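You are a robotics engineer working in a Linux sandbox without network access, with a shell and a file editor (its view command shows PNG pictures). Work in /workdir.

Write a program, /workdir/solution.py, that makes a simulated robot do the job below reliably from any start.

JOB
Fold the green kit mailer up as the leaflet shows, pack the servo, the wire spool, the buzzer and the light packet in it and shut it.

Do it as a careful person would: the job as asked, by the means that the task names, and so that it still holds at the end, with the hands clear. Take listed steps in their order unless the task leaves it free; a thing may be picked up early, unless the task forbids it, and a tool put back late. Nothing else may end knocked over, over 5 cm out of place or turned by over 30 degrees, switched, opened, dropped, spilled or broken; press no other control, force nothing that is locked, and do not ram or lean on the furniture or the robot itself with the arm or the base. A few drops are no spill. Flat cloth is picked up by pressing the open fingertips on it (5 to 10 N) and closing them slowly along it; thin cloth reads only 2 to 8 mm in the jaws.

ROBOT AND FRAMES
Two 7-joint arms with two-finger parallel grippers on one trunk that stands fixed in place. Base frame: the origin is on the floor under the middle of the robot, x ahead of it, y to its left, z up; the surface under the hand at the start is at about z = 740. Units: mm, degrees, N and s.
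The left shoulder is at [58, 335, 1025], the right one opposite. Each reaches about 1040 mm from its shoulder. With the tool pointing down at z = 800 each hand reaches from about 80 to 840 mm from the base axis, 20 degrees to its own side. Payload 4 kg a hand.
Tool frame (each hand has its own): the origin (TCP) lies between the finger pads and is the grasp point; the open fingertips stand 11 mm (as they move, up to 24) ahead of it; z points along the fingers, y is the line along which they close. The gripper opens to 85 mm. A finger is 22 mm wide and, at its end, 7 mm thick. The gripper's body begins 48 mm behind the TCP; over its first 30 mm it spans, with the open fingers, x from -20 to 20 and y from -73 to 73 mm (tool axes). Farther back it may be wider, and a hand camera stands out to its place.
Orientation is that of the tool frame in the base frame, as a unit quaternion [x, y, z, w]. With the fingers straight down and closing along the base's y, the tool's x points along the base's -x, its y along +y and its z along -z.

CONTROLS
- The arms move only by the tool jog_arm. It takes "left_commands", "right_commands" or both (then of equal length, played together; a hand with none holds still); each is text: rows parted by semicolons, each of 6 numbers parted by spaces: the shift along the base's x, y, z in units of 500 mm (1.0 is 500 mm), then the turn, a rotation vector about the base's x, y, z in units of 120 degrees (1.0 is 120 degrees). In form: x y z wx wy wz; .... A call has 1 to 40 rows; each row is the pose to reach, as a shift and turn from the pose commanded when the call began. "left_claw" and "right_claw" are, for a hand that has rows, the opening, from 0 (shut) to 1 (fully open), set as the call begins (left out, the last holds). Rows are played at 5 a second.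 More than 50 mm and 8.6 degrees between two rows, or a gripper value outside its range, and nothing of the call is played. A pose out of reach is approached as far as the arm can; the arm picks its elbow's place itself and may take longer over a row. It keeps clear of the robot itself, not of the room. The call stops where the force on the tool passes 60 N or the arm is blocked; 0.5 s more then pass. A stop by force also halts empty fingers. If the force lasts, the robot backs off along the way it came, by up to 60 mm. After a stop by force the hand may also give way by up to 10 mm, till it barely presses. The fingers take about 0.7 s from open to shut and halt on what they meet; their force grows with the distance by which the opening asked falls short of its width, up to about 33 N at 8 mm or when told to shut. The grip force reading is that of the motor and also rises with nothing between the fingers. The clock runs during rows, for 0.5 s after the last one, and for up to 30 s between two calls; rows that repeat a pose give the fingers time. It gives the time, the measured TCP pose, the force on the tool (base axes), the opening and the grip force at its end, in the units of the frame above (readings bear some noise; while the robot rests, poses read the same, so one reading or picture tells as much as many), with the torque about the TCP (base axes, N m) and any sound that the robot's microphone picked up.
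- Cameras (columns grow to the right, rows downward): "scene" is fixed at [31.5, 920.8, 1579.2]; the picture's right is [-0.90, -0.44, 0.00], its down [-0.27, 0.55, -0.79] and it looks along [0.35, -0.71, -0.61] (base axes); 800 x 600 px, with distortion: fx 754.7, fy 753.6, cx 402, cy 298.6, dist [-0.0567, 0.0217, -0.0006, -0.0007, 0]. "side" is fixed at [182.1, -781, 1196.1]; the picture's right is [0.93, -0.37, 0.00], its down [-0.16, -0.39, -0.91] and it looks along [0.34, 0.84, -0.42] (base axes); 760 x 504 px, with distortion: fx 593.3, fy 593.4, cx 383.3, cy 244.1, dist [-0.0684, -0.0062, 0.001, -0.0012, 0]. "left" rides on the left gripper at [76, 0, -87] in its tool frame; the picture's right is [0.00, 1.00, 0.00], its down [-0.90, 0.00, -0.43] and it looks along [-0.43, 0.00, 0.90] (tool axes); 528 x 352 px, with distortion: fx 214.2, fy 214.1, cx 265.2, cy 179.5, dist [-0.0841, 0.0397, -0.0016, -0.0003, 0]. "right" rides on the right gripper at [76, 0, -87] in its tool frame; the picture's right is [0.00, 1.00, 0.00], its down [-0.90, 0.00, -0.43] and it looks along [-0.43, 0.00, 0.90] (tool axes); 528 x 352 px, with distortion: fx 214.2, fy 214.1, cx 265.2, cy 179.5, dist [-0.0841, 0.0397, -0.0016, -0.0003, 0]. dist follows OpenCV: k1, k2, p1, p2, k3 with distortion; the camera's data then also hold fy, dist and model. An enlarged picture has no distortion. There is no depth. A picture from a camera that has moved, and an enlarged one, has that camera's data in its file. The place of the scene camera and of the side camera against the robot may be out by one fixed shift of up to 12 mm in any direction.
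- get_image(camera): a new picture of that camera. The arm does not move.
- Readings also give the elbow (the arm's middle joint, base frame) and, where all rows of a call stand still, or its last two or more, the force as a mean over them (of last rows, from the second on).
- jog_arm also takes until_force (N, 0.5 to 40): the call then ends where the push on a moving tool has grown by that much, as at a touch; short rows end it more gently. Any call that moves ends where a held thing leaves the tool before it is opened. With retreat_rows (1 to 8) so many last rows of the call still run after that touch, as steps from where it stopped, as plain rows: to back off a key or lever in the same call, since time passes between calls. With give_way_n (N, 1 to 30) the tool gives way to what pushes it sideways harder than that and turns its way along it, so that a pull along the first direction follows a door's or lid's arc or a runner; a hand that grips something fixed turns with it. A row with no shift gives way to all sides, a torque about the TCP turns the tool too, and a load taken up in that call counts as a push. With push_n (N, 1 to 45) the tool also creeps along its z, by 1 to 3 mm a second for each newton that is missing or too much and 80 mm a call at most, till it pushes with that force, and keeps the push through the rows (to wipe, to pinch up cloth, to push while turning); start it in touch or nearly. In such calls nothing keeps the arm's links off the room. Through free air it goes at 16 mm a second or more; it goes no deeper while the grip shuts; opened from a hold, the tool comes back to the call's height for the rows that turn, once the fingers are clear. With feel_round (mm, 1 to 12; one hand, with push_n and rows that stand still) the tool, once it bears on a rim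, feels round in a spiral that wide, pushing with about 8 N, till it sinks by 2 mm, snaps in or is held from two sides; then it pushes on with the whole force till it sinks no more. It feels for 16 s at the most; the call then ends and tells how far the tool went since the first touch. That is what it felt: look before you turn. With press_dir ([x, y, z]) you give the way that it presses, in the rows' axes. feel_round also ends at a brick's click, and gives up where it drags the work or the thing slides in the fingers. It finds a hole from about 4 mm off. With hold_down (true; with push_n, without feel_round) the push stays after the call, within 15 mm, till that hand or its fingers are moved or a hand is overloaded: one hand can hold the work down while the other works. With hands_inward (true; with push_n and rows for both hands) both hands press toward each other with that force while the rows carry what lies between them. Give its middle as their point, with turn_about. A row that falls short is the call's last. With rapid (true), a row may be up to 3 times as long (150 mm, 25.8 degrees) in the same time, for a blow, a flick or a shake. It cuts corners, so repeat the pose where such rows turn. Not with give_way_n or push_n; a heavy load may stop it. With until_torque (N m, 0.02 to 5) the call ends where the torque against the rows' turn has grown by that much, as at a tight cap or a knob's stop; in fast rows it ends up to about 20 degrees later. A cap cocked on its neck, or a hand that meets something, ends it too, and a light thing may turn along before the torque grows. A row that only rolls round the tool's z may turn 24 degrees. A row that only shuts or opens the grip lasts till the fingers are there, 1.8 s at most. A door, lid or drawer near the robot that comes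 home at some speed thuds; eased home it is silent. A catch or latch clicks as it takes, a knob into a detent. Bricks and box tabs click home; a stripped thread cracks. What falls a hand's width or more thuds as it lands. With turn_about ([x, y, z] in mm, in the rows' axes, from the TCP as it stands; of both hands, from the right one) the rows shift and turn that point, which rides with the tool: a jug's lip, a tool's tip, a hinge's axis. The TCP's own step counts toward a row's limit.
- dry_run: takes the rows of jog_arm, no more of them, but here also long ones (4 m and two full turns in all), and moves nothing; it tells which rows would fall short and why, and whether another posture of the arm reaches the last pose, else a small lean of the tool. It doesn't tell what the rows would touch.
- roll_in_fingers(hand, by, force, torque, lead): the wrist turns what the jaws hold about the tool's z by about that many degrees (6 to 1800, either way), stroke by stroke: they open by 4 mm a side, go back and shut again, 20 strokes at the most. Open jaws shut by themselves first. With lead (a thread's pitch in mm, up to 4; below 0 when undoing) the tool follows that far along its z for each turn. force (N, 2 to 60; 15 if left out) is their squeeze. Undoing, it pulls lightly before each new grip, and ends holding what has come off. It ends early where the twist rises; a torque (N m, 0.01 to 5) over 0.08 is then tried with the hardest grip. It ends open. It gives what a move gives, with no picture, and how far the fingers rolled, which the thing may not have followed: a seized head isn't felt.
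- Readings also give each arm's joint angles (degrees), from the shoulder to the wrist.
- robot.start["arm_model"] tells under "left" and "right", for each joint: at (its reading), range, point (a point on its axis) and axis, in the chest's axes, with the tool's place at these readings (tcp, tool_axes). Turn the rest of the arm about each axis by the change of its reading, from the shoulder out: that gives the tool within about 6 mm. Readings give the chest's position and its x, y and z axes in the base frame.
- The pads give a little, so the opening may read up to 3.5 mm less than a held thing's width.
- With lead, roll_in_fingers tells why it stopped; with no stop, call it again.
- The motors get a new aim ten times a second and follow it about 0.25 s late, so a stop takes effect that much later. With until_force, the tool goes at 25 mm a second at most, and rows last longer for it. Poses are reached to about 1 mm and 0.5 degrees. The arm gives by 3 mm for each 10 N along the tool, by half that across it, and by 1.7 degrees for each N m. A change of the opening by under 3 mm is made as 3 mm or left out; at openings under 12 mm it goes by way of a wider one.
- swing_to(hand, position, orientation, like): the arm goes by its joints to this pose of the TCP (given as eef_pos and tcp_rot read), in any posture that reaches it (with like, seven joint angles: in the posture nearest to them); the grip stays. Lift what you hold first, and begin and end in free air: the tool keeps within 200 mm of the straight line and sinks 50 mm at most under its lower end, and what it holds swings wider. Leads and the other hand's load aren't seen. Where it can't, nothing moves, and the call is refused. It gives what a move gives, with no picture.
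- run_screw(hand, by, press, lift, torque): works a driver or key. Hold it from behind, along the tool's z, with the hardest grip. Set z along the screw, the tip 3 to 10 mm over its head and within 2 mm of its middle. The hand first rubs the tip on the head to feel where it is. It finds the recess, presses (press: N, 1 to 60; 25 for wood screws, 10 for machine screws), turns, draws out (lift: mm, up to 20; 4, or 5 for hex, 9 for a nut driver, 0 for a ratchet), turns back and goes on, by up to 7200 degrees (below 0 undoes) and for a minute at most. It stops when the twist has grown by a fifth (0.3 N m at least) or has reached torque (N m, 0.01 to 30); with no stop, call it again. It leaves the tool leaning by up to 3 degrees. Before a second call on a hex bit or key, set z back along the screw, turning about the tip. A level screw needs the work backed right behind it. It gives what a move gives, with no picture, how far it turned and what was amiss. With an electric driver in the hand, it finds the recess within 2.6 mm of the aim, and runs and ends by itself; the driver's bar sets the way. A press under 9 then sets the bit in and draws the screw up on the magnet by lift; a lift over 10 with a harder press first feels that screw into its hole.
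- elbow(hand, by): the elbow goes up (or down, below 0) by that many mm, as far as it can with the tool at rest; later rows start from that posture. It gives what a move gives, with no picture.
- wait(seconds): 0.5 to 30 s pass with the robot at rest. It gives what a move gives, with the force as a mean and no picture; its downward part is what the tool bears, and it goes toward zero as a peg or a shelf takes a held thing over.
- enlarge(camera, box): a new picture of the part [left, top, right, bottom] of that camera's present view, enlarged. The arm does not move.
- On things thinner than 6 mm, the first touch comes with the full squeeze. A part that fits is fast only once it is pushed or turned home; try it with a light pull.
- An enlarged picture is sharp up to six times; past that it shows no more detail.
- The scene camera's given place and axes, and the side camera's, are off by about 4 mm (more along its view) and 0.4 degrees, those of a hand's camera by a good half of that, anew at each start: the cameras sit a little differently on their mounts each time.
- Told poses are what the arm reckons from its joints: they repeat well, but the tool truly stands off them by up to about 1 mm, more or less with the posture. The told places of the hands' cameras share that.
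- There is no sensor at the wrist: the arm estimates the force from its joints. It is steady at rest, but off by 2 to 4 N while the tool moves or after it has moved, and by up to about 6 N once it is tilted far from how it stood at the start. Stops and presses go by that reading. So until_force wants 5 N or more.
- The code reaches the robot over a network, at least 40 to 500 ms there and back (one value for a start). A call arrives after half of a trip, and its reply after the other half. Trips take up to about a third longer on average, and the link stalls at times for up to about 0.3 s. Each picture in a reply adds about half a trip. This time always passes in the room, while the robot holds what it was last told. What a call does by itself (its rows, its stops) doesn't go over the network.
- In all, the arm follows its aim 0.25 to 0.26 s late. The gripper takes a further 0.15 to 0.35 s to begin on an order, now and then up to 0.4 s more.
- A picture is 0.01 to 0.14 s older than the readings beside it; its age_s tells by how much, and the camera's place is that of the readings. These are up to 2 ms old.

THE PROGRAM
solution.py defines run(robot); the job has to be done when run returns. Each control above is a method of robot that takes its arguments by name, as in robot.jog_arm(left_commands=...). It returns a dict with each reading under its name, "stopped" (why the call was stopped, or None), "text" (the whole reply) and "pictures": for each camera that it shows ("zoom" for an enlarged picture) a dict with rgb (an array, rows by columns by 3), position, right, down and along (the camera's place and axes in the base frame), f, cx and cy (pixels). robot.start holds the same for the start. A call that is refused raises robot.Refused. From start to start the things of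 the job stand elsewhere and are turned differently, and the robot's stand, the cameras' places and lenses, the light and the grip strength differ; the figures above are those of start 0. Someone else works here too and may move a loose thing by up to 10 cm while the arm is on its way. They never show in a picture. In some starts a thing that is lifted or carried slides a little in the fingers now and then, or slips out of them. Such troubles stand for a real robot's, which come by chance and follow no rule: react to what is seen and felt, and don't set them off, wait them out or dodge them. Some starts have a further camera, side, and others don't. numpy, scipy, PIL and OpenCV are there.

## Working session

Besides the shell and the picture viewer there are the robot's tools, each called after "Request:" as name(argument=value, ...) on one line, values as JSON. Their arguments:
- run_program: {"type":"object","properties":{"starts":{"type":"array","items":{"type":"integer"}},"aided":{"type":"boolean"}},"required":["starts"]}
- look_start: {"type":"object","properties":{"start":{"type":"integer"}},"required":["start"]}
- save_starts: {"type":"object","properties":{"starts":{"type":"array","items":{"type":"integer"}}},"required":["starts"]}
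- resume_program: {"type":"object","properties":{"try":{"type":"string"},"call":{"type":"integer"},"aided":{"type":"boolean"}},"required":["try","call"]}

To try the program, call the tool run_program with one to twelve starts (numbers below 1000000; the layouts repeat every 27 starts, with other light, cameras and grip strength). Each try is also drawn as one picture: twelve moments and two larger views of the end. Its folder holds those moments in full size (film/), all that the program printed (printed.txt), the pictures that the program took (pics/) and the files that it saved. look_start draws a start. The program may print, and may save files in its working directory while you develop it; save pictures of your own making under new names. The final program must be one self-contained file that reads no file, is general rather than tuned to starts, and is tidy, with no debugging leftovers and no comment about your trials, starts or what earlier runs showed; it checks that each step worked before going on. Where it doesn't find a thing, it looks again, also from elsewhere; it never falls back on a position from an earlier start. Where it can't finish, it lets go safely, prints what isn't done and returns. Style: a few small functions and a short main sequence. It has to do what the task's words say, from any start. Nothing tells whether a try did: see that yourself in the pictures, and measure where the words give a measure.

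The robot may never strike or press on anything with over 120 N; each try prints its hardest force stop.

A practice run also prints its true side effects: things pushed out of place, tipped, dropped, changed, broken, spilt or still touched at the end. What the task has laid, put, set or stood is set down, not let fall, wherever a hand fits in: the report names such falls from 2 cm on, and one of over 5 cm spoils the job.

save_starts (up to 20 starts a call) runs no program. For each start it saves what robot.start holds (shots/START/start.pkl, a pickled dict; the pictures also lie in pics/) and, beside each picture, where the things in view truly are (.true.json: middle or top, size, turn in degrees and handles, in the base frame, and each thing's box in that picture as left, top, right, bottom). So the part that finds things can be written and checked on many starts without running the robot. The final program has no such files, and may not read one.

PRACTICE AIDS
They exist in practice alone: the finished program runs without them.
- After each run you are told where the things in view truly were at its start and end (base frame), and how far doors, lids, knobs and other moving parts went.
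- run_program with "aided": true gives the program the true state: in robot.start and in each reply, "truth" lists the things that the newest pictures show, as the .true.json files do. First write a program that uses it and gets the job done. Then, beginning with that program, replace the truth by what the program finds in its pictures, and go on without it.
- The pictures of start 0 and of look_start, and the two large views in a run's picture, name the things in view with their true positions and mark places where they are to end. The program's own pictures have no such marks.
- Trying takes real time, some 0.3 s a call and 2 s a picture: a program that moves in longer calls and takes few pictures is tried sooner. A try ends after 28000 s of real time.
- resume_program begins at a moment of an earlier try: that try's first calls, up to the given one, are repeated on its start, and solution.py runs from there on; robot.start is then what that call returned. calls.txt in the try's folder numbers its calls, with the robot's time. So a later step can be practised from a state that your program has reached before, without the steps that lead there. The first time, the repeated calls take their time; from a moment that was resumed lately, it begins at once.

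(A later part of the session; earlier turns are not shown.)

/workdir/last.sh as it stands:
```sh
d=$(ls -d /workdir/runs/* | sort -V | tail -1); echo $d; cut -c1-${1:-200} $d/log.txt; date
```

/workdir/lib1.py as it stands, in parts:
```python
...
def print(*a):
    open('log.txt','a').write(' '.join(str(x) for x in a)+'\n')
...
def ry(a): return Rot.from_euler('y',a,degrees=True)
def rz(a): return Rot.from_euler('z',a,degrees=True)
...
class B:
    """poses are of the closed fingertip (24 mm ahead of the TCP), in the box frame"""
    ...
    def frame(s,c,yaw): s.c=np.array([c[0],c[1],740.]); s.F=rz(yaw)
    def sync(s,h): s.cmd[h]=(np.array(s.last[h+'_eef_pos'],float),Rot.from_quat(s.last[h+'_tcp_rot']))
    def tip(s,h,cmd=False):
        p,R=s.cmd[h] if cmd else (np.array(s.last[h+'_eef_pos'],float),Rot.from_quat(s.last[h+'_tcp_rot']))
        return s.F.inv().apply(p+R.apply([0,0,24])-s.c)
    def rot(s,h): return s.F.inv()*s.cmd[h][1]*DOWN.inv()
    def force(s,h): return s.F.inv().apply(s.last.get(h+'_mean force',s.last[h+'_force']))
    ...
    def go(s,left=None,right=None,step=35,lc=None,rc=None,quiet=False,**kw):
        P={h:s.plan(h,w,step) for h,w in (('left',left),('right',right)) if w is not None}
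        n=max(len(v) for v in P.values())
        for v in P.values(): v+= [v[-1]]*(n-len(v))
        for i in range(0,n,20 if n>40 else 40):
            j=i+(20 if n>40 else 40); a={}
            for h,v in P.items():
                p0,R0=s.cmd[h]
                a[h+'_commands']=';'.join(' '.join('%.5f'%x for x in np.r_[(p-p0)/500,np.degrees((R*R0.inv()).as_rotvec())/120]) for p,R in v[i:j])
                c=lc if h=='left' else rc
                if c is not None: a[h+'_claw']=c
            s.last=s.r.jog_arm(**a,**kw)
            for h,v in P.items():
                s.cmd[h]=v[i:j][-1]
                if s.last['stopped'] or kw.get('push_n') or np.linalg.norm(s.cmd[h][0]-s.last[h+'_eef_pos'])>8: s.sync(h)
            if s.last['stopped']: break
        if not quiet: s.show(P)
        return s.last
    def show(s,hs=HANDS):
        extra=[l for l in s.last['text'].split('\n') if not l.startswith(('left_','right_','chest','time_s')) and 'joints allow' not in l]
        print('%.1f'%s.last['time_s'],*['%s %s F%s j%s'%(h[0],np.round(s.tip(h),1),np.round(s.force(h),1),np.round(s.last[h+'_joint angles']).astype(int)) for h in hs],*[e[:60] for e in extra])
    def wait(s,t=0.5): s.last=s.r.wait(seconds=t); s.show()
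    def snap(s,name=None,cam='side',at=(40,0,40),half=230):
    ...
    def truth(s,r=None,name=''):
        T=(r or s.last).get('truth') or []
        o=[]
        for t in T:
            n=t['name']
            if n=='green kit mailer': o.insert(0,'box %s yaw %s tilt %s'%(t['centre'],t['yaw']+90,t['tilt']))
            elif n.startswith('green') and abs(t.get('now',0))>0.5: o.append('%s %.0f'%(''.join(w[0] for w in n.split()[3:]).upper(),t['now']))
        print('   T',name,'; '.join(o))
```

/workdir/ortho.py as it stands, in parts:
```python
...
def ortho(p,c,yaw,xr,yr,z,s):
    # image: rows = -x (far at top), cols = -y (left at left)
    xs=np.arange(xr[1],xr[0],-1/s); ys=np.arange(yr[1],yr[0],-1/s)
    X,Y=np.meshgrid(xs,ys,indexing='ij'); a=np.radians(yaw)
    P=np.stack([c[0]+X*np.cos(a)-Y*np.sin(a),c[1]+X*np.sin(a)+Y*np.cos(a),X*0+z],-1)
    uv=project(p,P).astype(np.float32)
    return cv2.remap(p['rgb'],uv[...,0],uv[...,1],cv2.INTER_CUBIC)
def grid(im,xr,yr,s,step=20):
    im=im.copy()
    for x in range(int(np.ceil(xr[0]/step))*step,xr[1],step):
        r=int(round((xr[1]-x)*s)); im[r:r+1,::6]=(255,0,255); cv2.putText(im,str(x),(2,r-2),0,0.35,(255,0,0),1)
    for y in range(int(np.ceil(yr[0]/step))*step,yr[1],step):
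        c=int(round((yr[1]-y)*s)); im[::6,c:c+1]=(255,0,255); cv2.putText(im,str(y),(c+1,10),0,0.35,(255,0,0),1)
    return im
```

Request:
resume_program(try="012_start0", call=39, aided=true)

```text
start 0: the program ran to its end; ended at 261 s after 23 calls; force stops 1, the hardest at 60 N; side effects: kit mailer is still touched; picture: runs/013_start0/film.png
truly, at the start (base frame, mm): green kit mailer middle [407.0, 42.0, 741.0], turned -91.0 degrees; servo middle [498.0, 348.0, 749.0], turned 148.0 degrees; green kit mailer inside top [411.0, 42.0, 743.0], turned -91.0 degrees; wire spool middle [597.0, 232.0, 750.0], turned 51.0 degrees; buzzer middle [467.0, -369.0, 748.0], turned 72.0 degrees; light packet middle [706.0, -250.0, 749.0], turned -162.0 degrees; green kit mailer right back ear middle [492.0, -79.0, 741.0], turned to 0.0 degrees (shut 90.0, open 0.0); green kit mailer left back ear middle [496.0, 161.0, 741.0], turned to 0.0 degrees (shut 90.0, open 0.0); green kit mailer left inner wall middle [411.0, 242.0, 741.0], turned to 0.0 degrees (shut 90.0, open 0.0); green kit mailer right inner wall middle [404.0, -157.0, 741.0], turned to 0.0 degrees (shut 90.0, open 0.0); green kit mailer left lid wing middle [584.0, 150.0, 741.0], turned to 0.0 degrees (shut 90.0, open 0.0); green kit mailer right wall top middle [404.0, -122.0, 741.0], turned to 0.0 degrees (shut 90.0, open 0.0); green kit mailer right lid wing middle [580.0, -71.0, 741.0], turned to 0.0 degrees (shut 90.0, open 0.0); green kit mailer left wall top middle [410.0, 207.0, 741.0], turned to 0.0 degrees (shut 90.0, open 0.0); green kit mailer right outer wall middle [405.0, -88.0, 741.0], turned to -0.0 degrees (shut 90.0, open 0.0); green kit mailer left outer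 wall middle [410.0, 172.0, 741.0], turned to -0.0 degrees (shut 90.0, open 0.0)
truly, at the end (base frame, mm): green kit mailer middle [452.0, 37.0, 741.0], turned -90.0 degrees; servo middle [498.0, 348.0, 749.0], turned 148.0 degrees; green kit mailer inside top [456.0, 37.0, 743.0], turned -90.0 degrees; wire spool middle [597.0, 232.0, 750.0], turned 51.0 degrees; buzzer middle [467.0, -369.0, 748.0], turned 72.0 degrees; light packet middle [706.0, -250.0, 749.0], turned -162.0 degrees; green kit mailer front wall middle [390.0, 38.0, 772.0], turned to 79.9 degrees (shut 90.0, open 0.0); green kit mailer back wall middle [541.0, 37.0, 741.0], turned to 0.0 degrees (shut 90.0, open 0.0); green kit mailer right front ear middle [389.0, -82.0, 771.0], turned to -1.0 degrees (shut 90.0, open 0.0); green kit mailer right outer wall middle [452.0, -93.0, 741.0], turned to 0.0 degrees (shut 90.0, open 0.0); green kit mailer right back ear middle [538.0, -83.0, 742.0], turned to 0.4 degrees (shut 90.0, open 0.0); green kit mailer right wall top middle [451.0, -127.0, 742.0], turned to 0.0 degrees (shut 90.0, open 0.0); green kit mailer left front ear middle [391.0, 158.0, 771.0], turned to -1.0 degrees (shut 90.0, open 0.0); green kit mailer left outer wall middle [453.0, 167.0, 741.0], turned to 0.0 degrees (shut 90.0, open 0.0); green kit mailer left back ear middle [540.0, 157.0, 742.0], turned to 0.3 degrees (shut 90.0, open 0.0); green kit mailer right inner wall middle [451.0, -162.0, 742.0], turned to -0.0 degrees (shut 90.0, open 0.0)
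truly, parts that move: green kit mailer right back ear turns from 90 (shut) to 0 (open) degrees: 0 at the start, 0 to 0.5 on the way, 0.4 at the end; green kit mailer left back ear turns from 90 (shut) to 0 (open) degrees: 0 at the start, 0 to 0.3 on the way, 0.3 at the end; green kit mailer left inner wall turns from 90 (shut) to 0 (open) degrees: 0 at the start, 0 to 0 on the way, 0 at the end; green kit mailer right inner wall turns from 90 (shut) to 0 (open) degrees: 0 at the start, 0 to 0 on the way, -0 at the end; green kit mailer left lid wing turns from 90 (shut) to 0 (open) degrees: 0 at the start, 0 to 0 on the way, 0 at the end; green kit mailer right wall top turns from 90 (shut) to 0 (open) degrees: 0 at the start, -0.1 to 0 on the way, 0 at the end; green kit mailer right lid wing turns from 90 (shut) to 0 (open) degrees: 0 at the start, 0 to 0 on the way, 0 at the end; green kit mailer left wall top turns from 90 (shut) to 0 (open) degrees: 0 at the start, 0 to 0 on the way, -0 at the end
```

```bash
/workdir/last.sh | sed 's/ j\[[^]]*\]//g'
```

```text
/workdir/runs/013_start0
   T start box [388.0, 41.0, 741.0] yaw -1.0 tilt 0; FW 71
109.4 l [ 41.5 -23.6   6.8] F[-5.5  9.3 40.7]
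113.1 r [-33.7 -25.1  31.9] F[-3.2  0.1  2.7]
   T push 135 box [389.0, 41.0, 741.0] yaw -1.0 tilt 0; FW 133
116.7 r [-101.3  -24.9   28.9] F[-0.6 -0.5  1.8]
   T rel box [389.0, 41.0, 741.0] yaw -1.0 tilt 0; FW 74
120.2 r [-33.3 -24.6  31.7] F[-2.7  0.9  3.3]
   T push 135 box [389.0, 40.0, 741.0] yaw -1.0 tilt 0; FW 133
141.1 l [ 42.5 -24.8   6.8] F[-4.3  7.9 39.9] r [-33.2 -25.1  31.7] F[-1.5  0.   3.5]
144.8 r [-101.4  -24.9   29.1] F[0.3 1.  0.3]
   T rel box [390.0, 40.0, 741.0] yaw -1.0 tilt 0; FW 79
148.3 r [-33.1 -24.8  31.5] F[-2.  -1.1  2.2]
   T push 135 box [390.0, 39.0, 741.0] yaw -1.0 tilt 0; FW 133
151.9 r [-100.9  -24.7   28.8] F[ 0.  -0.3  0.7]
   T rel box [390.0, 39.0, 741.0] yaw -1.0 tilt 0; FW 79
155.8 r [-26.9 -24.4  29.1] F[-2.5 -0.1  5.5] stops so far: 1, the hardest at 60 N stopped in row 15 (left hand): the force on the tool passed 
   T push 150 box [394.0, 40.0, 741.0] yaw -2.0 tilt 0; FW 137; RFE -6; LFE -6
159.9 r [-101.6  -24.8   27.7] F[0.2 0.4 1.7] stops so far: 1, the hardest at 60 N
   T rel box [404.0, 39.0, 741.0] yaw -1.0 tilt 0; FW 80; RFE -1; LFE -1
164.2 r [ -2.2 -24.3  22.1] F[-5.5 -1.7  6.8] stops so far: 1, the hardest at 60 N
   T push 165 box [426.0, 38.0, 741.0] yaw -1.0 tilt 0; FW 136; RFE -3; LFE -3
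168.6 r [-101.6  -25.    27.2] F[-0.5  0.7  1.5] stops so far: 1, the hardest at 60 N
   T rel box [426.0, 38.0, 741.0] yaw -1.0 tilt 0; FW 80; RFE -1; LFE -1
173.0 r [  1.7 -24.4  14.4] F[-2.4  1.6  8.1] stops so far: 1, the hardest at 60 N
   T push 175 box [439.0, 38.0, 741.0] yaw -1.0 tilt 0; FW 134; RFE -1; LFE -1
   T push box [439.0, 38.0, 741.0] yaw -1.0 tilt 0; FW 134; RFE -1; LFE -1
178.4 r [-101.   -24.8   27.6] F[ 0.2 -0.3  0.7] stops so far: 1, the hardest at 60 N
   T rel box [444.0, 38.0, 741.0] yaw -1.0 tilt 0; FW 80; RFE -1; LFE -1
182.8 r [ -0.8 -24.9  11.5] F[-3.2  0.7  3.5] stops so far: 1, the hardest at 60 N
   T push 175 box [451.0, 37.0, 741.0] yaw 0.0 tilt 0; FW 100; RFE -1; LFE -1
193.7 l [ 44.2 -26.    7.4] F[ 1.3 -0.5  2.8] r [ -0.9 -25.   11.5] F[-3.2  1.   3.1] stops so far: 1, the hardest at 60 N
   T push box [451.0, 37.0, 741.0] yaw 0.0 tilt 0; FW 100; RFE -1; LFE -1
198.9 r [-101.4  -25.7   27. ] F[-0.7  0.1  1.4] stops so far: 1, the hardest at 60 N
   T rel box [452.0, 37.0, 741.0] yaw 0.0 tilt 0; FW 80; RFE -1; LFE -1
229.8 l [ 44.  -26.    7.4] F[ 1.1 -0.3  3. ] r [-101.5  -25.5   27. ] F[-0.8  0.   1.3] stops so far: 1, the hardest at 60 N
   T  box [452.0, 37.0, 741.0] yaw 0.0 tilt 0; FW 80; RFE -1; LFE -1
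260.6 l [ 43.9 -26.    7.4] F[ 0.9 -0.4  3.2] r [-101.5  -25.5   27. ] F[-0.8 -0.   1.2] stops so far: 1, the hardest at 60 N
   T  box [452.0, 37.0, 741.0] yaw 0.0 tilt 0; FW 80; RFE -1; LFE -1
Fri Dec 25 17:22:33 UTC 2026
```

```bash
cd /workdir; python3 -c "
from ortho import *
ims=[]
for s in [1,4,6,9,11,13,16,19,20,23,25,26]:
    d=pickle.load(open(f'shots/{s}/start.pkl','rb'))
    xr=(0,900);yr=(-560,560)
    a=ortho(d['pictures']['side'],(0,0),0,xr,yr,740,0.4)
    b=ortho(d['pictures']['scene'],(0,0),0,xr,yr,740,0.4)
    im=np.where(a.sum(2,keepdims=True)>0,a,b)
    im=grid(im,xr,yr,0.4,100); cv2.putText(im,str(s),(400,350),0,0.7,(255,255,0),2); ims.append(im)
cv2.imwrite('pics/m.png',np.vstack([np.hstack(ims[i*3:i*3+3]) for i in range(4)])[:,:,::-1])
"; grep -h -o '"name": "leaflet"[^}]*' shots/*/pics/*.true.json | cut -c1-200
```

```text
"name": "leaflet", "centre": [751.0, -74.0, 873.0], "size": [420.0, 193.0, 265.0], "yaw": -96.0, "tilt": 0, "foot_top_z": [740.0, 1005.0], "box": [-25, 185, 278, 373]
"name": "leaflet", "centre": [751.0, -74.0, 873.0], "size": [420.0, 193.0, 265.0], "yaw": -96.0, "tilt": 0, "foot_top_z": [740.0, 1005.0], "box": [283, 206, 555, 373]
"name": "leaflet", "centre": [751.0, -74.0, 873.0], "size": [420.0, 193.0, 265.0], "yaw": -96.0, "tilt": 0, "foot_top_z": [740.0, 1005.0], "box": [420, 187, 551, 323]
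"name": "leaflet", "centre": [751.0, -74.0, 873.0], "size": [420.0, 193.0, 265.0], "yaw": -96.0, "tilt": 0, "foot_top_z": [740.0, 1005.0], "box": [484, 111, 735, 328]
"name": "leaflet", "centre": [750.0, 27.0, 873.0], "size": [420.0, 193.0, 265.0], "yaw": -96.0, "tilt": 0, "foot_top_z": [740.0, 1005.0], "box": [-25, 189, 201, 373]
"name": "leaflet", "centre": [750.0, 27.0, 873.0], "size": [420.0, 193.0, 265.0], "yaw": -96.0, "tilt": 0, "foot_top_z": [740.0, 1005.0], "box": [179, 188, 503, 365]
"name": "leaflet", "centre": [750.0, 27.0, 873.0], "size": [420.0, 193.0, 265.0], "yaw": -96.0, "tilt": 0, "foot_top_z": [740.0, 1005.0], "box": [191, 84, 420, 310]
"name": "leaflet", "centre": [750.0, 27.0, 873.0], "size": [420.0, 193.0, 265.0], "yaw": -96.0, "tilt": 0, "foot_top_z": [740.0, 1005.0], "box": [142, 102, 395, 306]
"name": "leaflet", "centre": [745.0, 49.0, 873.0], "size": [420.0, 193.0, 265.0], "yaw": -89.0, "tilt": 0, "foot_top_z": [740.0, 1005.0], "box": [-25, 188, 173, 373]
"name": "leaflet", "centre": [745.0, 49.0, 873.0], "size": [420.0, 193.0, 265.0], "yaw": -89.0, "tilt": 0, "foot_top_z": [740.0, 1005.0], "box": [219, 206, 443, 360]
"name": "leaflet", "centre": [745.0, 49.0, 873.0], "size": [420.0, 193.0, 265.0], "yaw": -89.0, "tilt": 0, "foot_top_z": [740.0, 1005.0], "box": [143, 70, 317, 331]
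"name": "leaflet", "centre": [745.0, 49.0, 873.0], "size": [420.0, 193.0, 265.0], "yaw": -89.0, "tilt": 0, "foot_top_z": [740.0, 1005.0], "box": [120, 90, 334, 313]
"name": "leaflet", "centre": [752.0, 65.0, 873.0], "size": [420.0, 193.0, 265.0], "yaw": -95.0, "tilt": 0, "foot_top_z": [740.0, 1005.0], "box": [24, 204, 335, 366]
"name": "leaflet", "centre": [752.0, 65.0, 873.0], "size": [420.0, 193.0, 265.0], "yaw": -95.0, "tilt": 0, "foot_top_z": [740.0, 1005.0], "box": [291, 201, 555, 373]
"name": "leaflet", "centre": [752.0, 65.0, 873.0], "size": [420.0, 193.0, 265.0], "yaw": -95.0, "tilt": 0, "foot_top_z": [740.0, 1005.0], "box": [3, 123, 287, 443]
"name": "leaflet", "centre": [752.0, 65.0, 873.0], "size": [420.0, 193.0, 265.0], "yaw": -95.0, "tilt": 0, "foot_top_z": [740.0, 1005.0], "box": [107, 159, 311, 345]
```

View /workdir/pics/m.png

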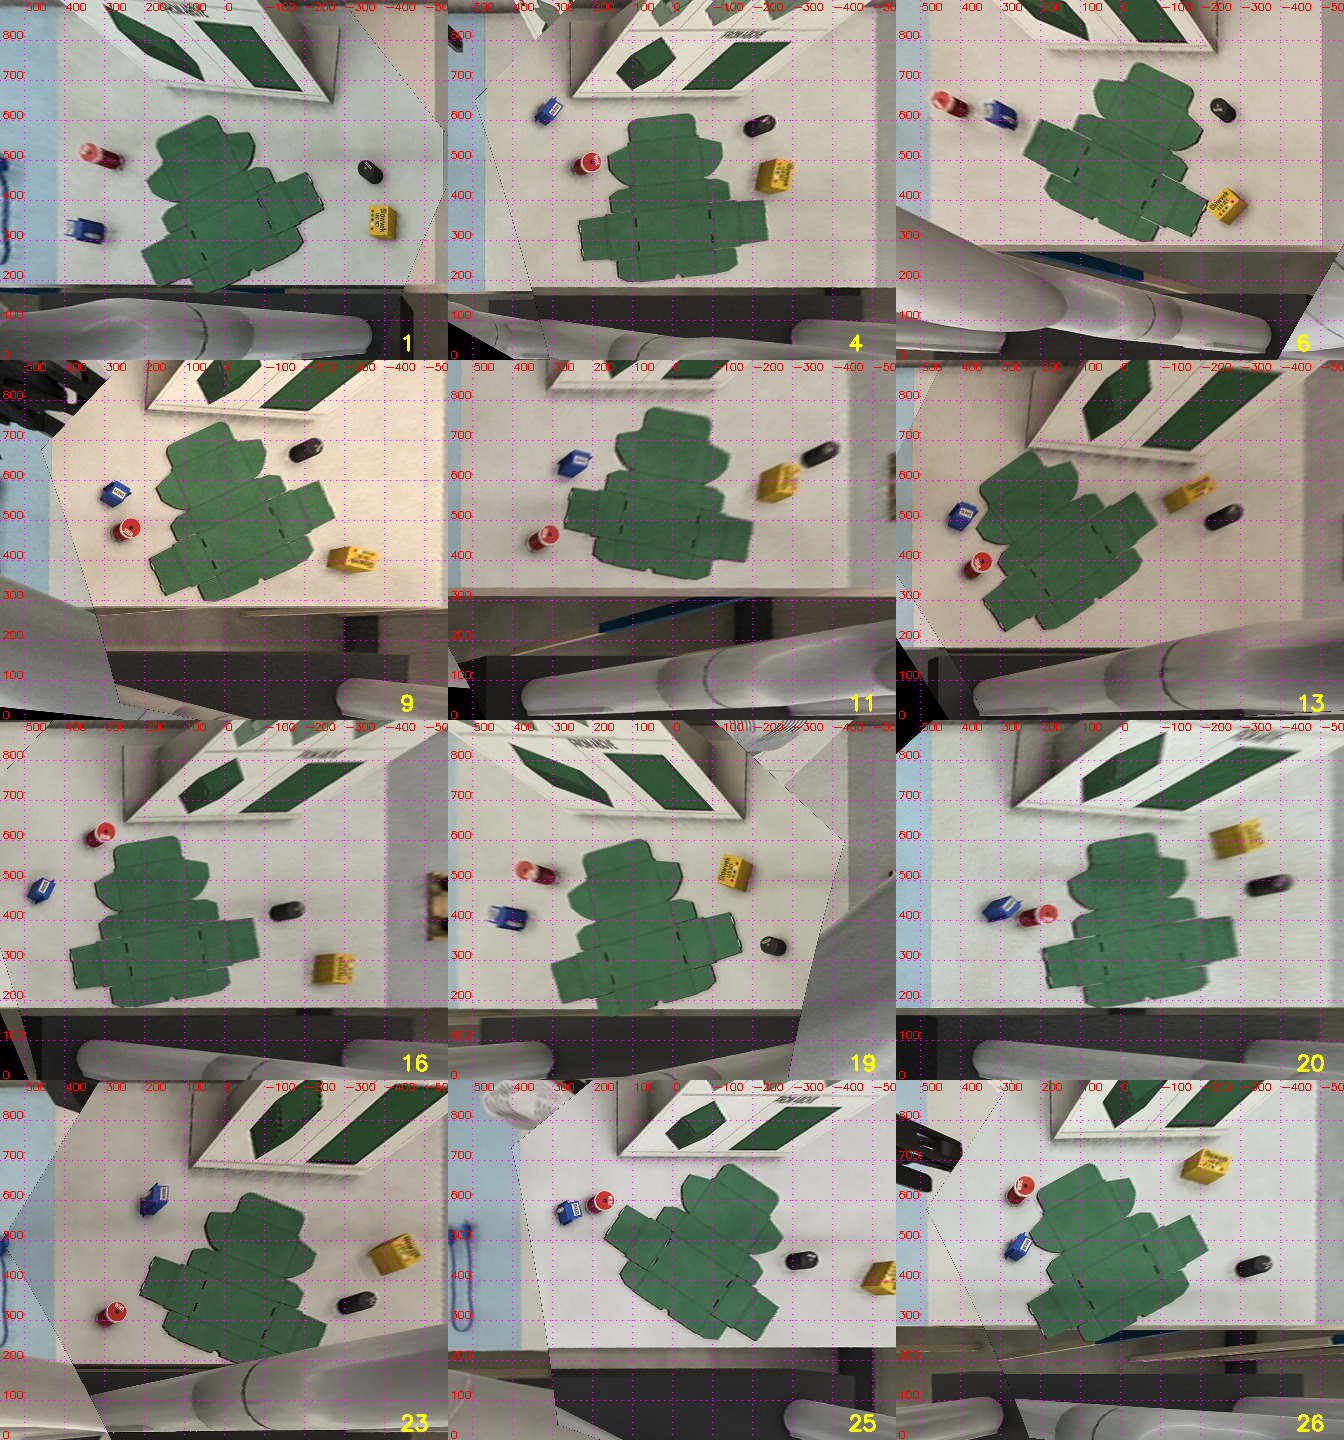

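```bash
cd /workdir; python3 - <<'E'
s=open('lib1.py').read()
s=s.replace("""        o=[]
        for t in T:""","""        o=[]; s.ang=getattr(s,'ang',{})
        for t in T:
            if 'now' in t and t['name'].startswith('green'): s.ang[''.join(w[0] for w in t['name'].split()[3:]).upper()]=t['now']
            if t['name']=='green kit mailer': s.box=t""")
s+='''    def reframe(s): s.frame(s.box['centre'],s.box['yaw']+90)
'''
open('lib1.py','w').write(s)
E
cat lib1.py > solution.py; cat >> solution.py <<'E'
def run(robot):
    b=B(robot,(407,42),-1)
    I=Rot.identity(); H=ry(22)
    b.go(left=[((0,0,150),I),(0,0,0)],right=[((-175,-25,150),I)],lc=1,rc=0,quiet=True)
    b.go(left=[(0,0,-10),(0,0,-17),(0,0,-17)],quiet=True)
    b.go(left=[(25,0,-17)]*2,step=5,quiet=True)
    b.go(left=[(25,0,30)],quiet=True); b.snap('s',at=(-90,-30,30),half=120); b.reframe()
    P=np.array([15,-30,0])
    b.go(left=[(P+[0,0,40],H),P+[0,0,20]],lc=0,quiet=True)
    b.go(left=[P+[0,0,7],P+[-2,0,1],P+[-4,0,-7],P+[-4,0,-7]]); b.truth()
    r=62.5
    def trial(name,R,c,claw,pre):
        b.truth(name=name); b.reframe(); c=R.apply(c)
        b.go(right=[(np.array([-130,-30,30])-c,R)],rc=claw,quiet=True)
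        b.go(right=[np.array([-125,-30,z])-c for z in (5,-0.7,-0.7)],quiet=True)
        b.go(right=[np.array([-119+pre,-30,-0.3])-c]*2,step=3)
        p=b.tip('right',True); z0=b.tip('right')[2]
        b.go(right=[p+[r-r*np.cos(a),0,r*np.sin(a)] for a in np.radians([4,8,12])])
        for k in range(4):
            b.truth() if k==0 else None
            T={t['name']:t for t in b.last['truth']}; a=T['green kit mailer front wall']['now']; tl=T['green kit mailer']['tilt']
            print('    t %.1f lift %.1f panel %.1f tilt %s'%(b.last['time_s'],b.tip('right')[2]-z0,r*np.sin(np.radians(a)),tl),np.round(b.force('right'),1))
            b.last=robot.wait(seconds=0.5+k)
        b.go(right=[p+[0,0,4],p,p-[12,0,0],p+[-12,0,30]],quiet=True)
        q=np.array([-110,-30,0])-c
        b.go(right=[q+[0,0,30],q+[0,0,1.5],q+[0,0,1.5],q+[0,0,30]],quiet=True)
    trial('A6',I,[11,0,0],0,6)
    trial('A9',I,[11,0,0],0,9)
    for al,pre in ((3,6),(3,9),(12,6),(25,6)):
        trial('B%d_%d'%(al,pre),ry(-al)*rz(-90),[0,-42.5,13],1,pre)
    b.snap('end')
E
```

```text
(no output)
```

Request:
run_program(starts=[0], aided=true)

```text
start 0: the program ran to its end; ended at 144 s after 68 calls; force stops 1, the hardest at 61 N; side effects: none; picture: runs/014_start0/film.png
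truly, at the start (base frame, mm): green kit mailer middle [407.0, 42.0, 741.0], turned -91.0 degrees; servo middle [498.0, 348.0, 749.0], turned 148.0 degrees; green kit mailer inside top [411.0, 42.0, 743.0], turned -91.0 degrees; wire spool middle [597.0, 232.0, 750.0], turned 51.0 degrees; buzzer middle [467.0, -369.0, 748.0], turned 72.0 degrees; light packet middle [706.0, -250.0, 749.0], turned -162.0 degrees; green kit mailer right back ear middle [492.0, -79.0, 741.0], turned to 0.0 degrees (shut 90.0, open 0.0); green kit mailer left back ear middle [496.0, 161.0, 741.0], turned to 0.0 degrees (shut 90.0, open 0.0); green kit mailer left inner wall middle [411.0, 242.0, 741.0], turned to 0.0 degrees (shut 90.0, open 0.0); green kit mailer right inner wall middle [404.0, -157.0, 741.0], turned to 0.0 degrees (shut 90.0, open 0.0); green kit mailer left lid wing middle [584.0, 150.0, 741.0], turned to 0.0 degrees (shut 90.0, open 0.0); green kit mailer right wall top middle [404.0, -122.0, 741.0], turned to 0.0 degrees (shut 90.0, open 0.0); green kit mailer right lid wing middle [580.0, -71.0, 741.0], turned to 0.0 degrees (shut 90.0, open 0.0); green kit mailer left wall top middle [410.0, 207.0, 741.0], turned to 0.0 degrees (shut 90.0, open 0.0); green kit mailer right outer wall middle [405.0, -88.0, 741.0], turned to -0.0 degrees (shut 90.0, open 0.0); green kit mailer left outer wall middle [410.0, 172.0, 741.0], turned to -0.0 degrees (shut 90.0, open 0.0)
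truly, at the end (base frame, mm): green kit mailer middle [438.0, 39.0, 742.0], turned -91.0 degrees; servo middle [498.0, 348.0, 749.0], turned 148.0 degrees; green kit mailer inside top [442.0, 39.0, 743.0], turned -91.0 degrees; wire spool middle [597.0, 232.0, 750.0], turned 51.0 degrees; buzzer middle [467.0, -369.0, 748.0], turned 72.0 degrees; light packet middle [706.0, -250.0, 749.0], turned -162.0 degrees; green kit mailer front wall middle [351.0, 40.0, 742.0], turned to -0.0 degrees (shut 90.0, open 0.0); green kit mailer right front ear middle [350.0, -80.0, 742.0], turned to 0.2 degrees (shut 90.0, open 0.0); green kit mailer right outer wall middle [436.0, -91.0, 742.0], turned to 0.2 degrees (shut 90.0, open 0.0); green kit mailer back wall middle [527.0, 38.0, 742.0], turned to 0.0 degrees (shut 90.0, open 0.0); green kit mailer right back ear middle [523.0, -82.0, 742.0], turned to 0.2 degrees (shut 90.0, open 0.0); green kit mailer right wall top middle [436.0, -126.0, 742.0], turned to -0.0 degrees (shut 90.0, open 0.0); green kit mailer left front ear middle [354.0, 160.0, 742.0], turned to 0.0 degrees (shut 90.0, open 0.0); green kit mailer right inner wall middle [435.0, -160.0, 742.0], turned to -0.0 degrees (shut 90.0, open 0.0); green kit mailer left outer wall middle [440.0, 169.0, 742.0], turned to 0.1 degrees (shut 90.0, open 0.0); green kit mailer lid middle [613.0, 36.0, 741.0], turned to 0.0 degrees (shut 90.0, open 0.0)
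truly, parts that move: green kit mailer right back ear turns from 90 (shut) to 0 (open) degrees: 0 at the start, 0 to 0.2 on the way, 0.2 at the end; green kit mailer left back ear turns from 90 (shut) to 0 (open) degrees: 0 at the start, 0 to 0 on the way, 0 at the end; green kit mailer left inner wall turns from 90 (shut) to 0 (open) degrees: 0 at the start, 0 to 0 on the way, 0 at the end; green kit mailer right inner wall turns from 90 (shut) to 0 (open) degrees: 0 at the start, 0 to 0 on the way, -0 at the end; green kit mailer left lid wing turns from 90 (shut) to 0 (open) degrees: 0 at the start, 0 to 0 on the way, 0 at the end; green kit mailer right wall top turns from 90 (shut) to 0 (open) degrees: 0 at the start, 0 to 0 on the way, -0 at the end; green kit mailer right lid wing turns from 90 (shut) to 0 (open) degrees: 0 at the start, 0 to 0.1 on the way, 0.1 at the end; green kit mailer left wall top turns from 90 (shut) to 0 (open) degrees: 0 at the start, 0 to 0 on the way, -0 at the end
```

```bash
/workdir/last.sh | sed 's/ j\[[^]]*\]//g'
```

```text
/workdir/runs/014_start0
   T s box [429.0, 40.0, 742.0] yaw -1.0 tilt 0
12.9 l [ 15.2 -29.5   6.3] F[ 1.2  6.  24.7]
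   T  box [429.0, 40.0, 741.0] yaw -1.0 tilt 0
   T A6 box [429.0, 40.0, 741.0] yaw -1.0 tilt 0
18.2 r [-130.5  -30.3    0.1] F[-10.1   0.6   1.2]
19.7 r [-128.9  -30.9   10.6] F[-8.7 -0.9 -3.2]
   T  box [430.0, 40.0, 741.0] yaw -1.0 tilt 0; FW 10
    t 19.7 lift 10.5 panel 10.9 tilt 0 [-8.7 -0.9 -3.2]
    t 21.0 lift 10.6 panel 10.9 tilt 0 [-8.6 -0.9 -3.2]
    t 23.4 lift 10.8 panel 11.2 tilt 0 [-8.  -1.2 -3.3]
    t 26.9 lift 10.9 panel 11.2 tilt 0 [-7.3 -1.5 -3.4]
   T A9 box [430.0, 40.0, 741.0] yaw -1.0 tilt 0
39.5 r [-128.4  -30.6    0.3] F[-13.7  -0.5   2.5]
41.0 r [-127.6  -30.7   10.6] F[-11.5  -0.   -3.5]
   T  box [432.0, 39.0, 741.0] yaw -1.0 tilt 0; FW 10
    t 41.0 lift 10.3 panel 10.4 tilt 0 [-11.5  -0.   -3.5]
    t 42.3 lift 10.4 panel 10.5 tilt 0 [-11.5  -0.2  -3.5]
    t 44.7 lift 10.4 panel 10.5 tilt 0 [-11.4  -0.2  -3.5]
    t 48.0 lift 10.4 panel 10.5 tilt 0 [-11.3  -0.3  -3.5]
   T B3_6 box [433.0, 39.0, 741.0] yaw -1.0 tilt 0
62.7 r [-76.6 -31.  -11.4] F[-9.7 -1.6  2.4]
64.2 r [-75.5 -31.1  -0.8] F[-10.1  -1.5  -2.1]
   T  box [432.0, 39.0, 741.0] yaw -1.0 tilt 0; FW 10
    t 64.2 lift 10.6 panel 10.5 tilt 0 [-10.1  -1.5  -2.1]
    t 65.6 lift 10.6 panel 10.5 tilt 0 [-10.   -1.6  -2.1]
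    t 68.0 lift 10.6 panel 10.5 tilt 0 [-10.   -1.6  -2.1]
    t 71.4 lift 10.6 panel 10.5 tilt 0 [-9.9 -1.6 -2.1]
   T B3_9 box [432.0, 39.0, 741.0] yaw -1.0 tilt 0
83.9 r [-76.4 -30.5 -11.3] F[-12.1  -1.2   2.8]
85.5 r [-74.7 -30.7  -0.4] F[-12.5   0.6  -0.5]
   T  box [432.0, 39.0, 741.0] yaw -1.0 tilt 0; FW 10
    t 85.5 lift 10.9 panel 10.9 tilt 0 [-12.5   0.6  -0.5]
    t 86.9 lift 10.9 panel 10.9 tilt 0 [-12.3   0.6  -0.6]
    t 89.3 lift 10.9 panel 10.9 tilt 0 [-12.2   0.5  -0.6]
    t 92.7 lift 10.9 panel 10.9 tilt 0 [-12.    0.4  -0.6]
   T B12_6 box [432.0, 38.0, 741.0] yaw -1.0 tilt 0
105.8 r [-71.4 -28.4  -0.5] F[-5.7  0.6  7.5]
107.3 r [-67.2 -30.2   8.7] F[ 1.   0.7 -0.5]
   T  box [427.0, 36.0, 741.0] yaw -1.0 tilt 0
    t 107.3 lift 9.2 panel 0.0 tilt 0 [ 1.   0.7 -0.5]
    t 108.6 lift 8.7 panel 0.0 tilt 0 [ 0.9  0.6 -0.5]
    t 111.1 lift 8.8 panel 0.0 tilt 0 [ 1.   0.6 -0.5]
    t 114.5 lift 8.8 panel 0.0 tilt 0 [ 1.   0.6 -0.5]
   T B25_6 box [429.0, 37.0, 741.0] yaw -1.0 tilt 0
127.4 r [-68.8 -34.1   2.8] F[-1.   1.1  2.2] stops so far: 1, the hardest at 61 N
128.8 r [-67.3 -34.3  15.8] F[ 0.4  1.  -0.3] stops so far: 1, the hardest at 61 N
   T  box [438.0, 39.0, 742.0] yaw -1.0 tilt 0
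    t 128.8 lift 12.9 panel -0.0 tilt 0 [ 0.4  1.  -0.3]
    t 130.2 lift 12.8 panel -0.0 tilt 0 [ 0.3  1.  -0.2]
    t 132.6 lift 12.9 panel -0.0 tilt 0 [ 0.3  1.  -0.2]
    t 135.9 lift 12.9 panel -0.0 tilt 0 [ 0.3  1.  -0.3]
   T end box [438.0, 39.0, 742.0] yaw -1.0 tilt 0
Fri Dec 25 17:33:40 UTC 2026
```

```bash
cd /workdir; python3 - <<'E'
s=open('lib1.py').read()
s=s.replace("if s.last['stopped'] or kw.get('push_n') or np.linalg.norm(s.cmd[h][0]-s.last[h+'_eef_pos'])>8: s.sync(h)",
"if s.last['stopped'] or kw.get('push_n') or (np.linalg.norm(s.cmd[h][0]-s.last[h+'_eef_pos'])>3 and np.linalg.norm(s.last[h+'_force'])<3.5 and s.free(h)): print('   SYNC',h,np.round(s.cmd[h][0]-s.last[h+'_eef_pos'],1)); s.sync(h)")
s=s.replace("e[:60]","e[:150]").replace("and 'joints allow' not in l]","and 'joints allow' not in l and 'stops so far' not in l]")
s+='''    def free(s,h): return s.tip(h)[2]>90
    def mv(s,h,way,claw=None,**kw): return s.go(**{h:way,('lc' if h=='left' else 'rc'):claw},**kw)
I=Rot.identity()
def V(*a): return np.array(a,float)
def hold(b,h,u,v,R,depth=11,bias=(0,0),top=110):
    P=V(u,v,2.7+abs(R.apply([11,0,0])[2])+abs(R.apply([0,5,0])[2]))
    a=R.apply([0,0,1]); 
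    b.mv(h,[(P+a*top/a[2],R),P+a*12],claw=0,quiet=True)
    d=V(bias[0],bias[1],-depth)-V(a[0],a[1],0)*depth*0.55
    b.mv(h,[P+a*2,P+d*0.5,P+d,P+d])
def lift_off(b,h,z=130):
    p=b.tip(h); a=b.rot(h).apply([0,0,1]); b.mv(h,[p+a*8,p+a*(z-p[2])/a[2]],quiet=True)
def edge_lift(b,h,hinge,out,r,R,c,top,pre,claw):
    """hinge: point on crease (z=0); out: unit vector to the free edge; c: contact point in tool offset"""
    hinge=V(*hinge); out=V(*out); c=R.apply(c); Z=V(0,0,1)
    e=hinge+out*r-c
    p=b.tip(h,True)
    b.mv(h,[(V(*(e+out*5)[:2],p[2]),R),e+out*5+Z*15],claw=claw,quiet=True)
    b.mv(h,[e+out*5+Z*z for z in (4,-2,-2)],quiet=True)
    z0=max(b.tip(h)[2]-e[2],-1.5)-0.7; print('   table',round(z0+0.7,1),np.round(b.force(h),1))
    b.mv(h,[e+out*4+Z*z0,e-out*pre+Z*z0,e-out*pre+Z*z0],step=3)
    arc=[hinge-c+(out*np.cos(a)+Z*np.sin(a))*(r-pre)+Z*z0 for a in np.radians(np.linspace(0,top,8)[1:])]
    b.mv(h,arc); b.truth(name='lifted')
    a=np.radians(top*0.3)
    b.mv(h,arc[-2:2:-1]+[hinge-c+(out*np.cos(a)+Z*np.sin(a))*(r+8)],quiet=True); b.truth(name='rest')
'''
open('lib1.py','w').write(s)
E
cat > steps.py <<'E'
def front(b):
    v=-32
    b.go(right=[((-140,v,120),I)],rc=0,quiet=True)
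    hold(b,'left',18,v,ry(22),bias=(-2,0))
    edge_lift(b,'right',(-56.5,v,0),(-1,0,0),63,I,[11,0,0],30,7,0)
    def at(th,r,R):
        a=np.radians(th); return (V(-56.5-r*np.cos(a)-1.5*np.sin(a),v,1.5+r*np.sin(a)-1.5*np.cos(a))-R.apply([11,0,0]),R)
    R=ry(-15)
    way=[(V(-138,v,4),R),V(-128,v,0)+[0,0,4]]+[at(t,r,R) for t,r in ((8,60),(16,59),(25,57),(35,55),(45,53),(55,52),(65,51),(75,50),(85,50),(95,50),(105,50),(115,50),(125,50),(133,50),(139,50),(139,50))]
    b.go(right=way); b.truth(name='over'); b.wait(8)
    b.go(right=[at(t,50,R) for t in (120,100,80,60)]+[V(-125,v,120)],quiet=True); b.truth(name='front done')
    lift_off(b,'left')
def back(b):
    v=-30
    b.go(right=[(V(-100,-200,150),I),V(300,-200,150),V(300,v,100)],quiet=True)
    hold(b,'left',-5,v,I,bias=(2,0))
    b.snap('b0',at=(150,0,40))
    edge_lift(b,'right',(56.5,v,0),(1,0,0),228.5,I,[-11,0,0],32,6,0)
    b.snap('b1',at=(150,0,40))
def run(robot):
    b=B(robot,(407,42),-1)
    b.snap('s',at=(-60,0,30),half=200)
    front(b); b.snap('front'); b.reframe()
    back(b)
E
cat lib1.py steps.py > solution.py
```

```text
(no output)
```

Request:
run_program(starts=[0], aided=true)

```text
start 0: the program ran to its end; ended at 58 s after 24 calls; force stops 0; side effects: kit mailer is still touched; picture: runs/015_start0/film.png
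truly, at the start (base frame, mm): green kit mailer middle [407.0, 42.0, 741.0], turned -91.0 degrees; servo middle [498.0, 348.0, 749.0], turned 148.0 degrees; green kit mailer inside top [411.0, 42.0, 743.0], turned -91.0 degrees; wire spool middle [597.0, 232.0, 750.0], turned 51.0 degrees; buzzer middle [467.0, -369.0, 748.0], turned 72.0 degrees; light packet middle [706.0, -250.0, 749.0], turned -162.0 degrees; green kit mailer right back ear middle [492.0, -79.0, 741.0], turned to 0.0 degrees (shut 90.0, open 0.0); green kit mailer left back ear middle [496.0, 161.0, 741.0], turned to 0.0 degrees (shut 90.0, open 0.0); green kit mailer left inner wall middle [411.0, 242.0, 741.0], turned to 0.0 degrees (shut 90.0, open 0.0); green kit mailer right inner wall middle [404.0, -157.0, 741.0], turned to 0.0 degrees (shut 90.0, open 0.0); green kit mailer left lid wing middle [584.0, 150.0, 741.0], turned to 0.0 degrees (shut 90.0, open 0.0); green kit mailer right wall top middle [404.0, -122.0, 741.0], turned to 0.0 degrees (shut 90.0, open 0.0); green kit mailer right lid wing middle [580.0, -71.0, 741.0], turned to 0.0 degrees (shut 90.0, open 0.0); green kit mailer left wall top middle [410.0, 207.0, 741.0], turned to 0.0 degrees (shut 90.0, open 0.0); green kit mailer right outer wall middle [405.0, -88.0, 741.0], turned to -0.0 degrees (shut 90.0, open 0.0); green kit mailer left outer wall middle [410.0, 172.0, 741.0], turned to -0.0 degrees (shut 90.0, open 0.0)
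truly, at the end (base frame, mm): green kit mailer middle [409.0, 41.0, 741.0], turned -91.0 degrees; servo middle [498.0, 348.0, 749.0], turned 148.0 degrees; green kit mailer inside top [413.0, 41.0, 743.0], turned -91.0 degrees; wire spool middle [597.0, 232.0, 750.0], turned 51.0 degrees; buzzer middle [467.0, -369.0, 748.0], turned 72.0 degrees; light packet middle [706.0, -250.0, 749.0], turned -162.0 degrees; green kit mailer tuck flap middle [666.0, 35.0, 751.0], turned to 0.2 degrees (shut 90.0, open 0.0); green kit mailer front wall middle [322.0, 43.0, 742.0], turned to 0.0 degrees (shut 90.0, open 0.0); green kit mailer back wall middle [497.0, 39.0, 741.0], turned to 0.0 degrees (shut 90.0, open 0.0); green kit mailer right outer wall middle [406.0, -89.0, 742.0], turned to 0.0 degrees (shut 90.0, open 0.0); green kit mailer right front ear middle [320.0, -77.0, 742.0], turned to 0.0 degrees (shut 90.0, open 0.0); green kit mailer right back ear middle [493.0, -81.0, 742.0], turned to 0.0 degrees (shut 90.0, open 0.0); leaflet middle [853.0, 19.0, 873.0], turned -90.0 degrees; green kit mailer right wall top middle [406.0, -124.0, 742.0], turned to -0.0 degrees (shut 90.0, open 0.0); green kit mailer lid middle [584.0, 37.0, 745.0], turned to 3.9 degrees (shut 90.0, open 0.0); green kit mailer right lid wing middle [582.0, -73.0, 745.0], turned to -0.0 degrees (shut 90.0, open 0.0)
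truly, parts that move: green kit mailer right back ear turns from 90 (shut) to 0 (open) degrees: 0 at the start, 0 to 0 on the way, 0 at the end; green kit mailer left back ear turns from 90 (shut) to 0 (open) degrees: 0 at the start, 0 to 0 on the way, 0 at the end; green kit mailer left inner wall turns from 90 (shut) to 0 (open) degrees: 0 at the start, 0 to 0 on the way, 0 at the end; green kit mailer right inner wall turns from 90 (shut) to 0 (open) degrees: 0 at the start, 0 to 0 on the way, -0 at the end; green kit mailer left lid wing turns from 90 (shut) to 0 (open) degrees: 0 at the start, 0 to 0 on the way, 0 at the end; green kit mailer right wall top turns from 90 (shut) to 0 (open) degrees: 0 at the start, 0 to 0 on the way, -0 at the end; green kit mailer right lid wing turns from 90 (shut) to 0 (open) degrees: 0 at the start, 0 to 0 on the way, -0 at the end; green kit mailer left wall top turns from 90 (shut) to 0 (open) degrees: 0 at the start, 0 to 0 on the way, 0 at the end
```

```bash
/workdir/last.sh
```

```text
/workdir/runs/015_start0
   T s box [407.0, 42.0, 741.0] yaw -1.0 tilt 0
8.6 l [ 18.2 -31.8   6.5] F[ 2.2  3.3 20.5] j[ 14  63 -41  74  24  70 127]
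   table -1.5 [-0.2 -0.1 -0.2]
13.8 r [-132.4  -32.7   -2.2] F[-14.5  -0.3   3.1] j[ 35  44 -33 113  40  35  85]
16.0 r [-116.3  -32.    26.4] F[-1.1 -0.4 -2.2] j[ 32  42 -36 111  38  39  88]
   T lifted box [409.0, 42.0, 741.0] yaw -1.0 tilt 0
   T rest box [409.0, 42.0, 741.0] yaw -1.0 tilt 0
22.6 r [-33.4 -28.9  44.9] F[-15.4  -3.1  20.3] j[ 47  36 -17 114  53  32  73]
   T over box [409.0, 42.0, 741.0] yaw -1.0 tilt 0
31.5 l [ 19.  -32.2   6.7] F[ 8.7  2.2 17.7] j[ 13  65 -42  72  23  72 129] r [-33.4 -28.9  44.9] F[-15.4  -3.   20.1] j[ 47  36 -17 114  53  32  73]
   T front done box [409.0, 42.0, 741.0] yaw -1.0 tilt 0
   T front box [409.0, 42.0, 742.0] yaw -1.0 tilt 0
   SYNC right [  0.2  36.8 -11.2]
45.8 l [ -4.5 -29.9   2.6] F[-7.   5.9 26. ] j[ 21  49 -34 100  38  43 106]
   T b0 box [409.0, 42.0, 741.0] yaw -1.0 tilt 0
   SYNC right [  3.6  19.1 -95.4]
   table 0.1 [1.7 1.2 2.3]
52.7 r [297.  -31.3   1.8] F[ 9.4  1.7 -0.3] j[ 24  78 -24  21  24  81 146]
55.1 r [256.3 -30.2 117.3] F[-0.3 -0.2  0.5] j[ 24  66 -24  29  22  87 143]
   T lifted box [409.0, 41.0, 741.0] yaw -1.0 tilt 0; L 4
   T rest box [409.0, 41.0, 741.0] yaw -1.0 tilt 0; L 4
   T b1 box [409.0, 41.0, 741.0] yaw -1.0 tilt 0; L 4
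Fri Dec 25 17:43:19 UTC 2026
```

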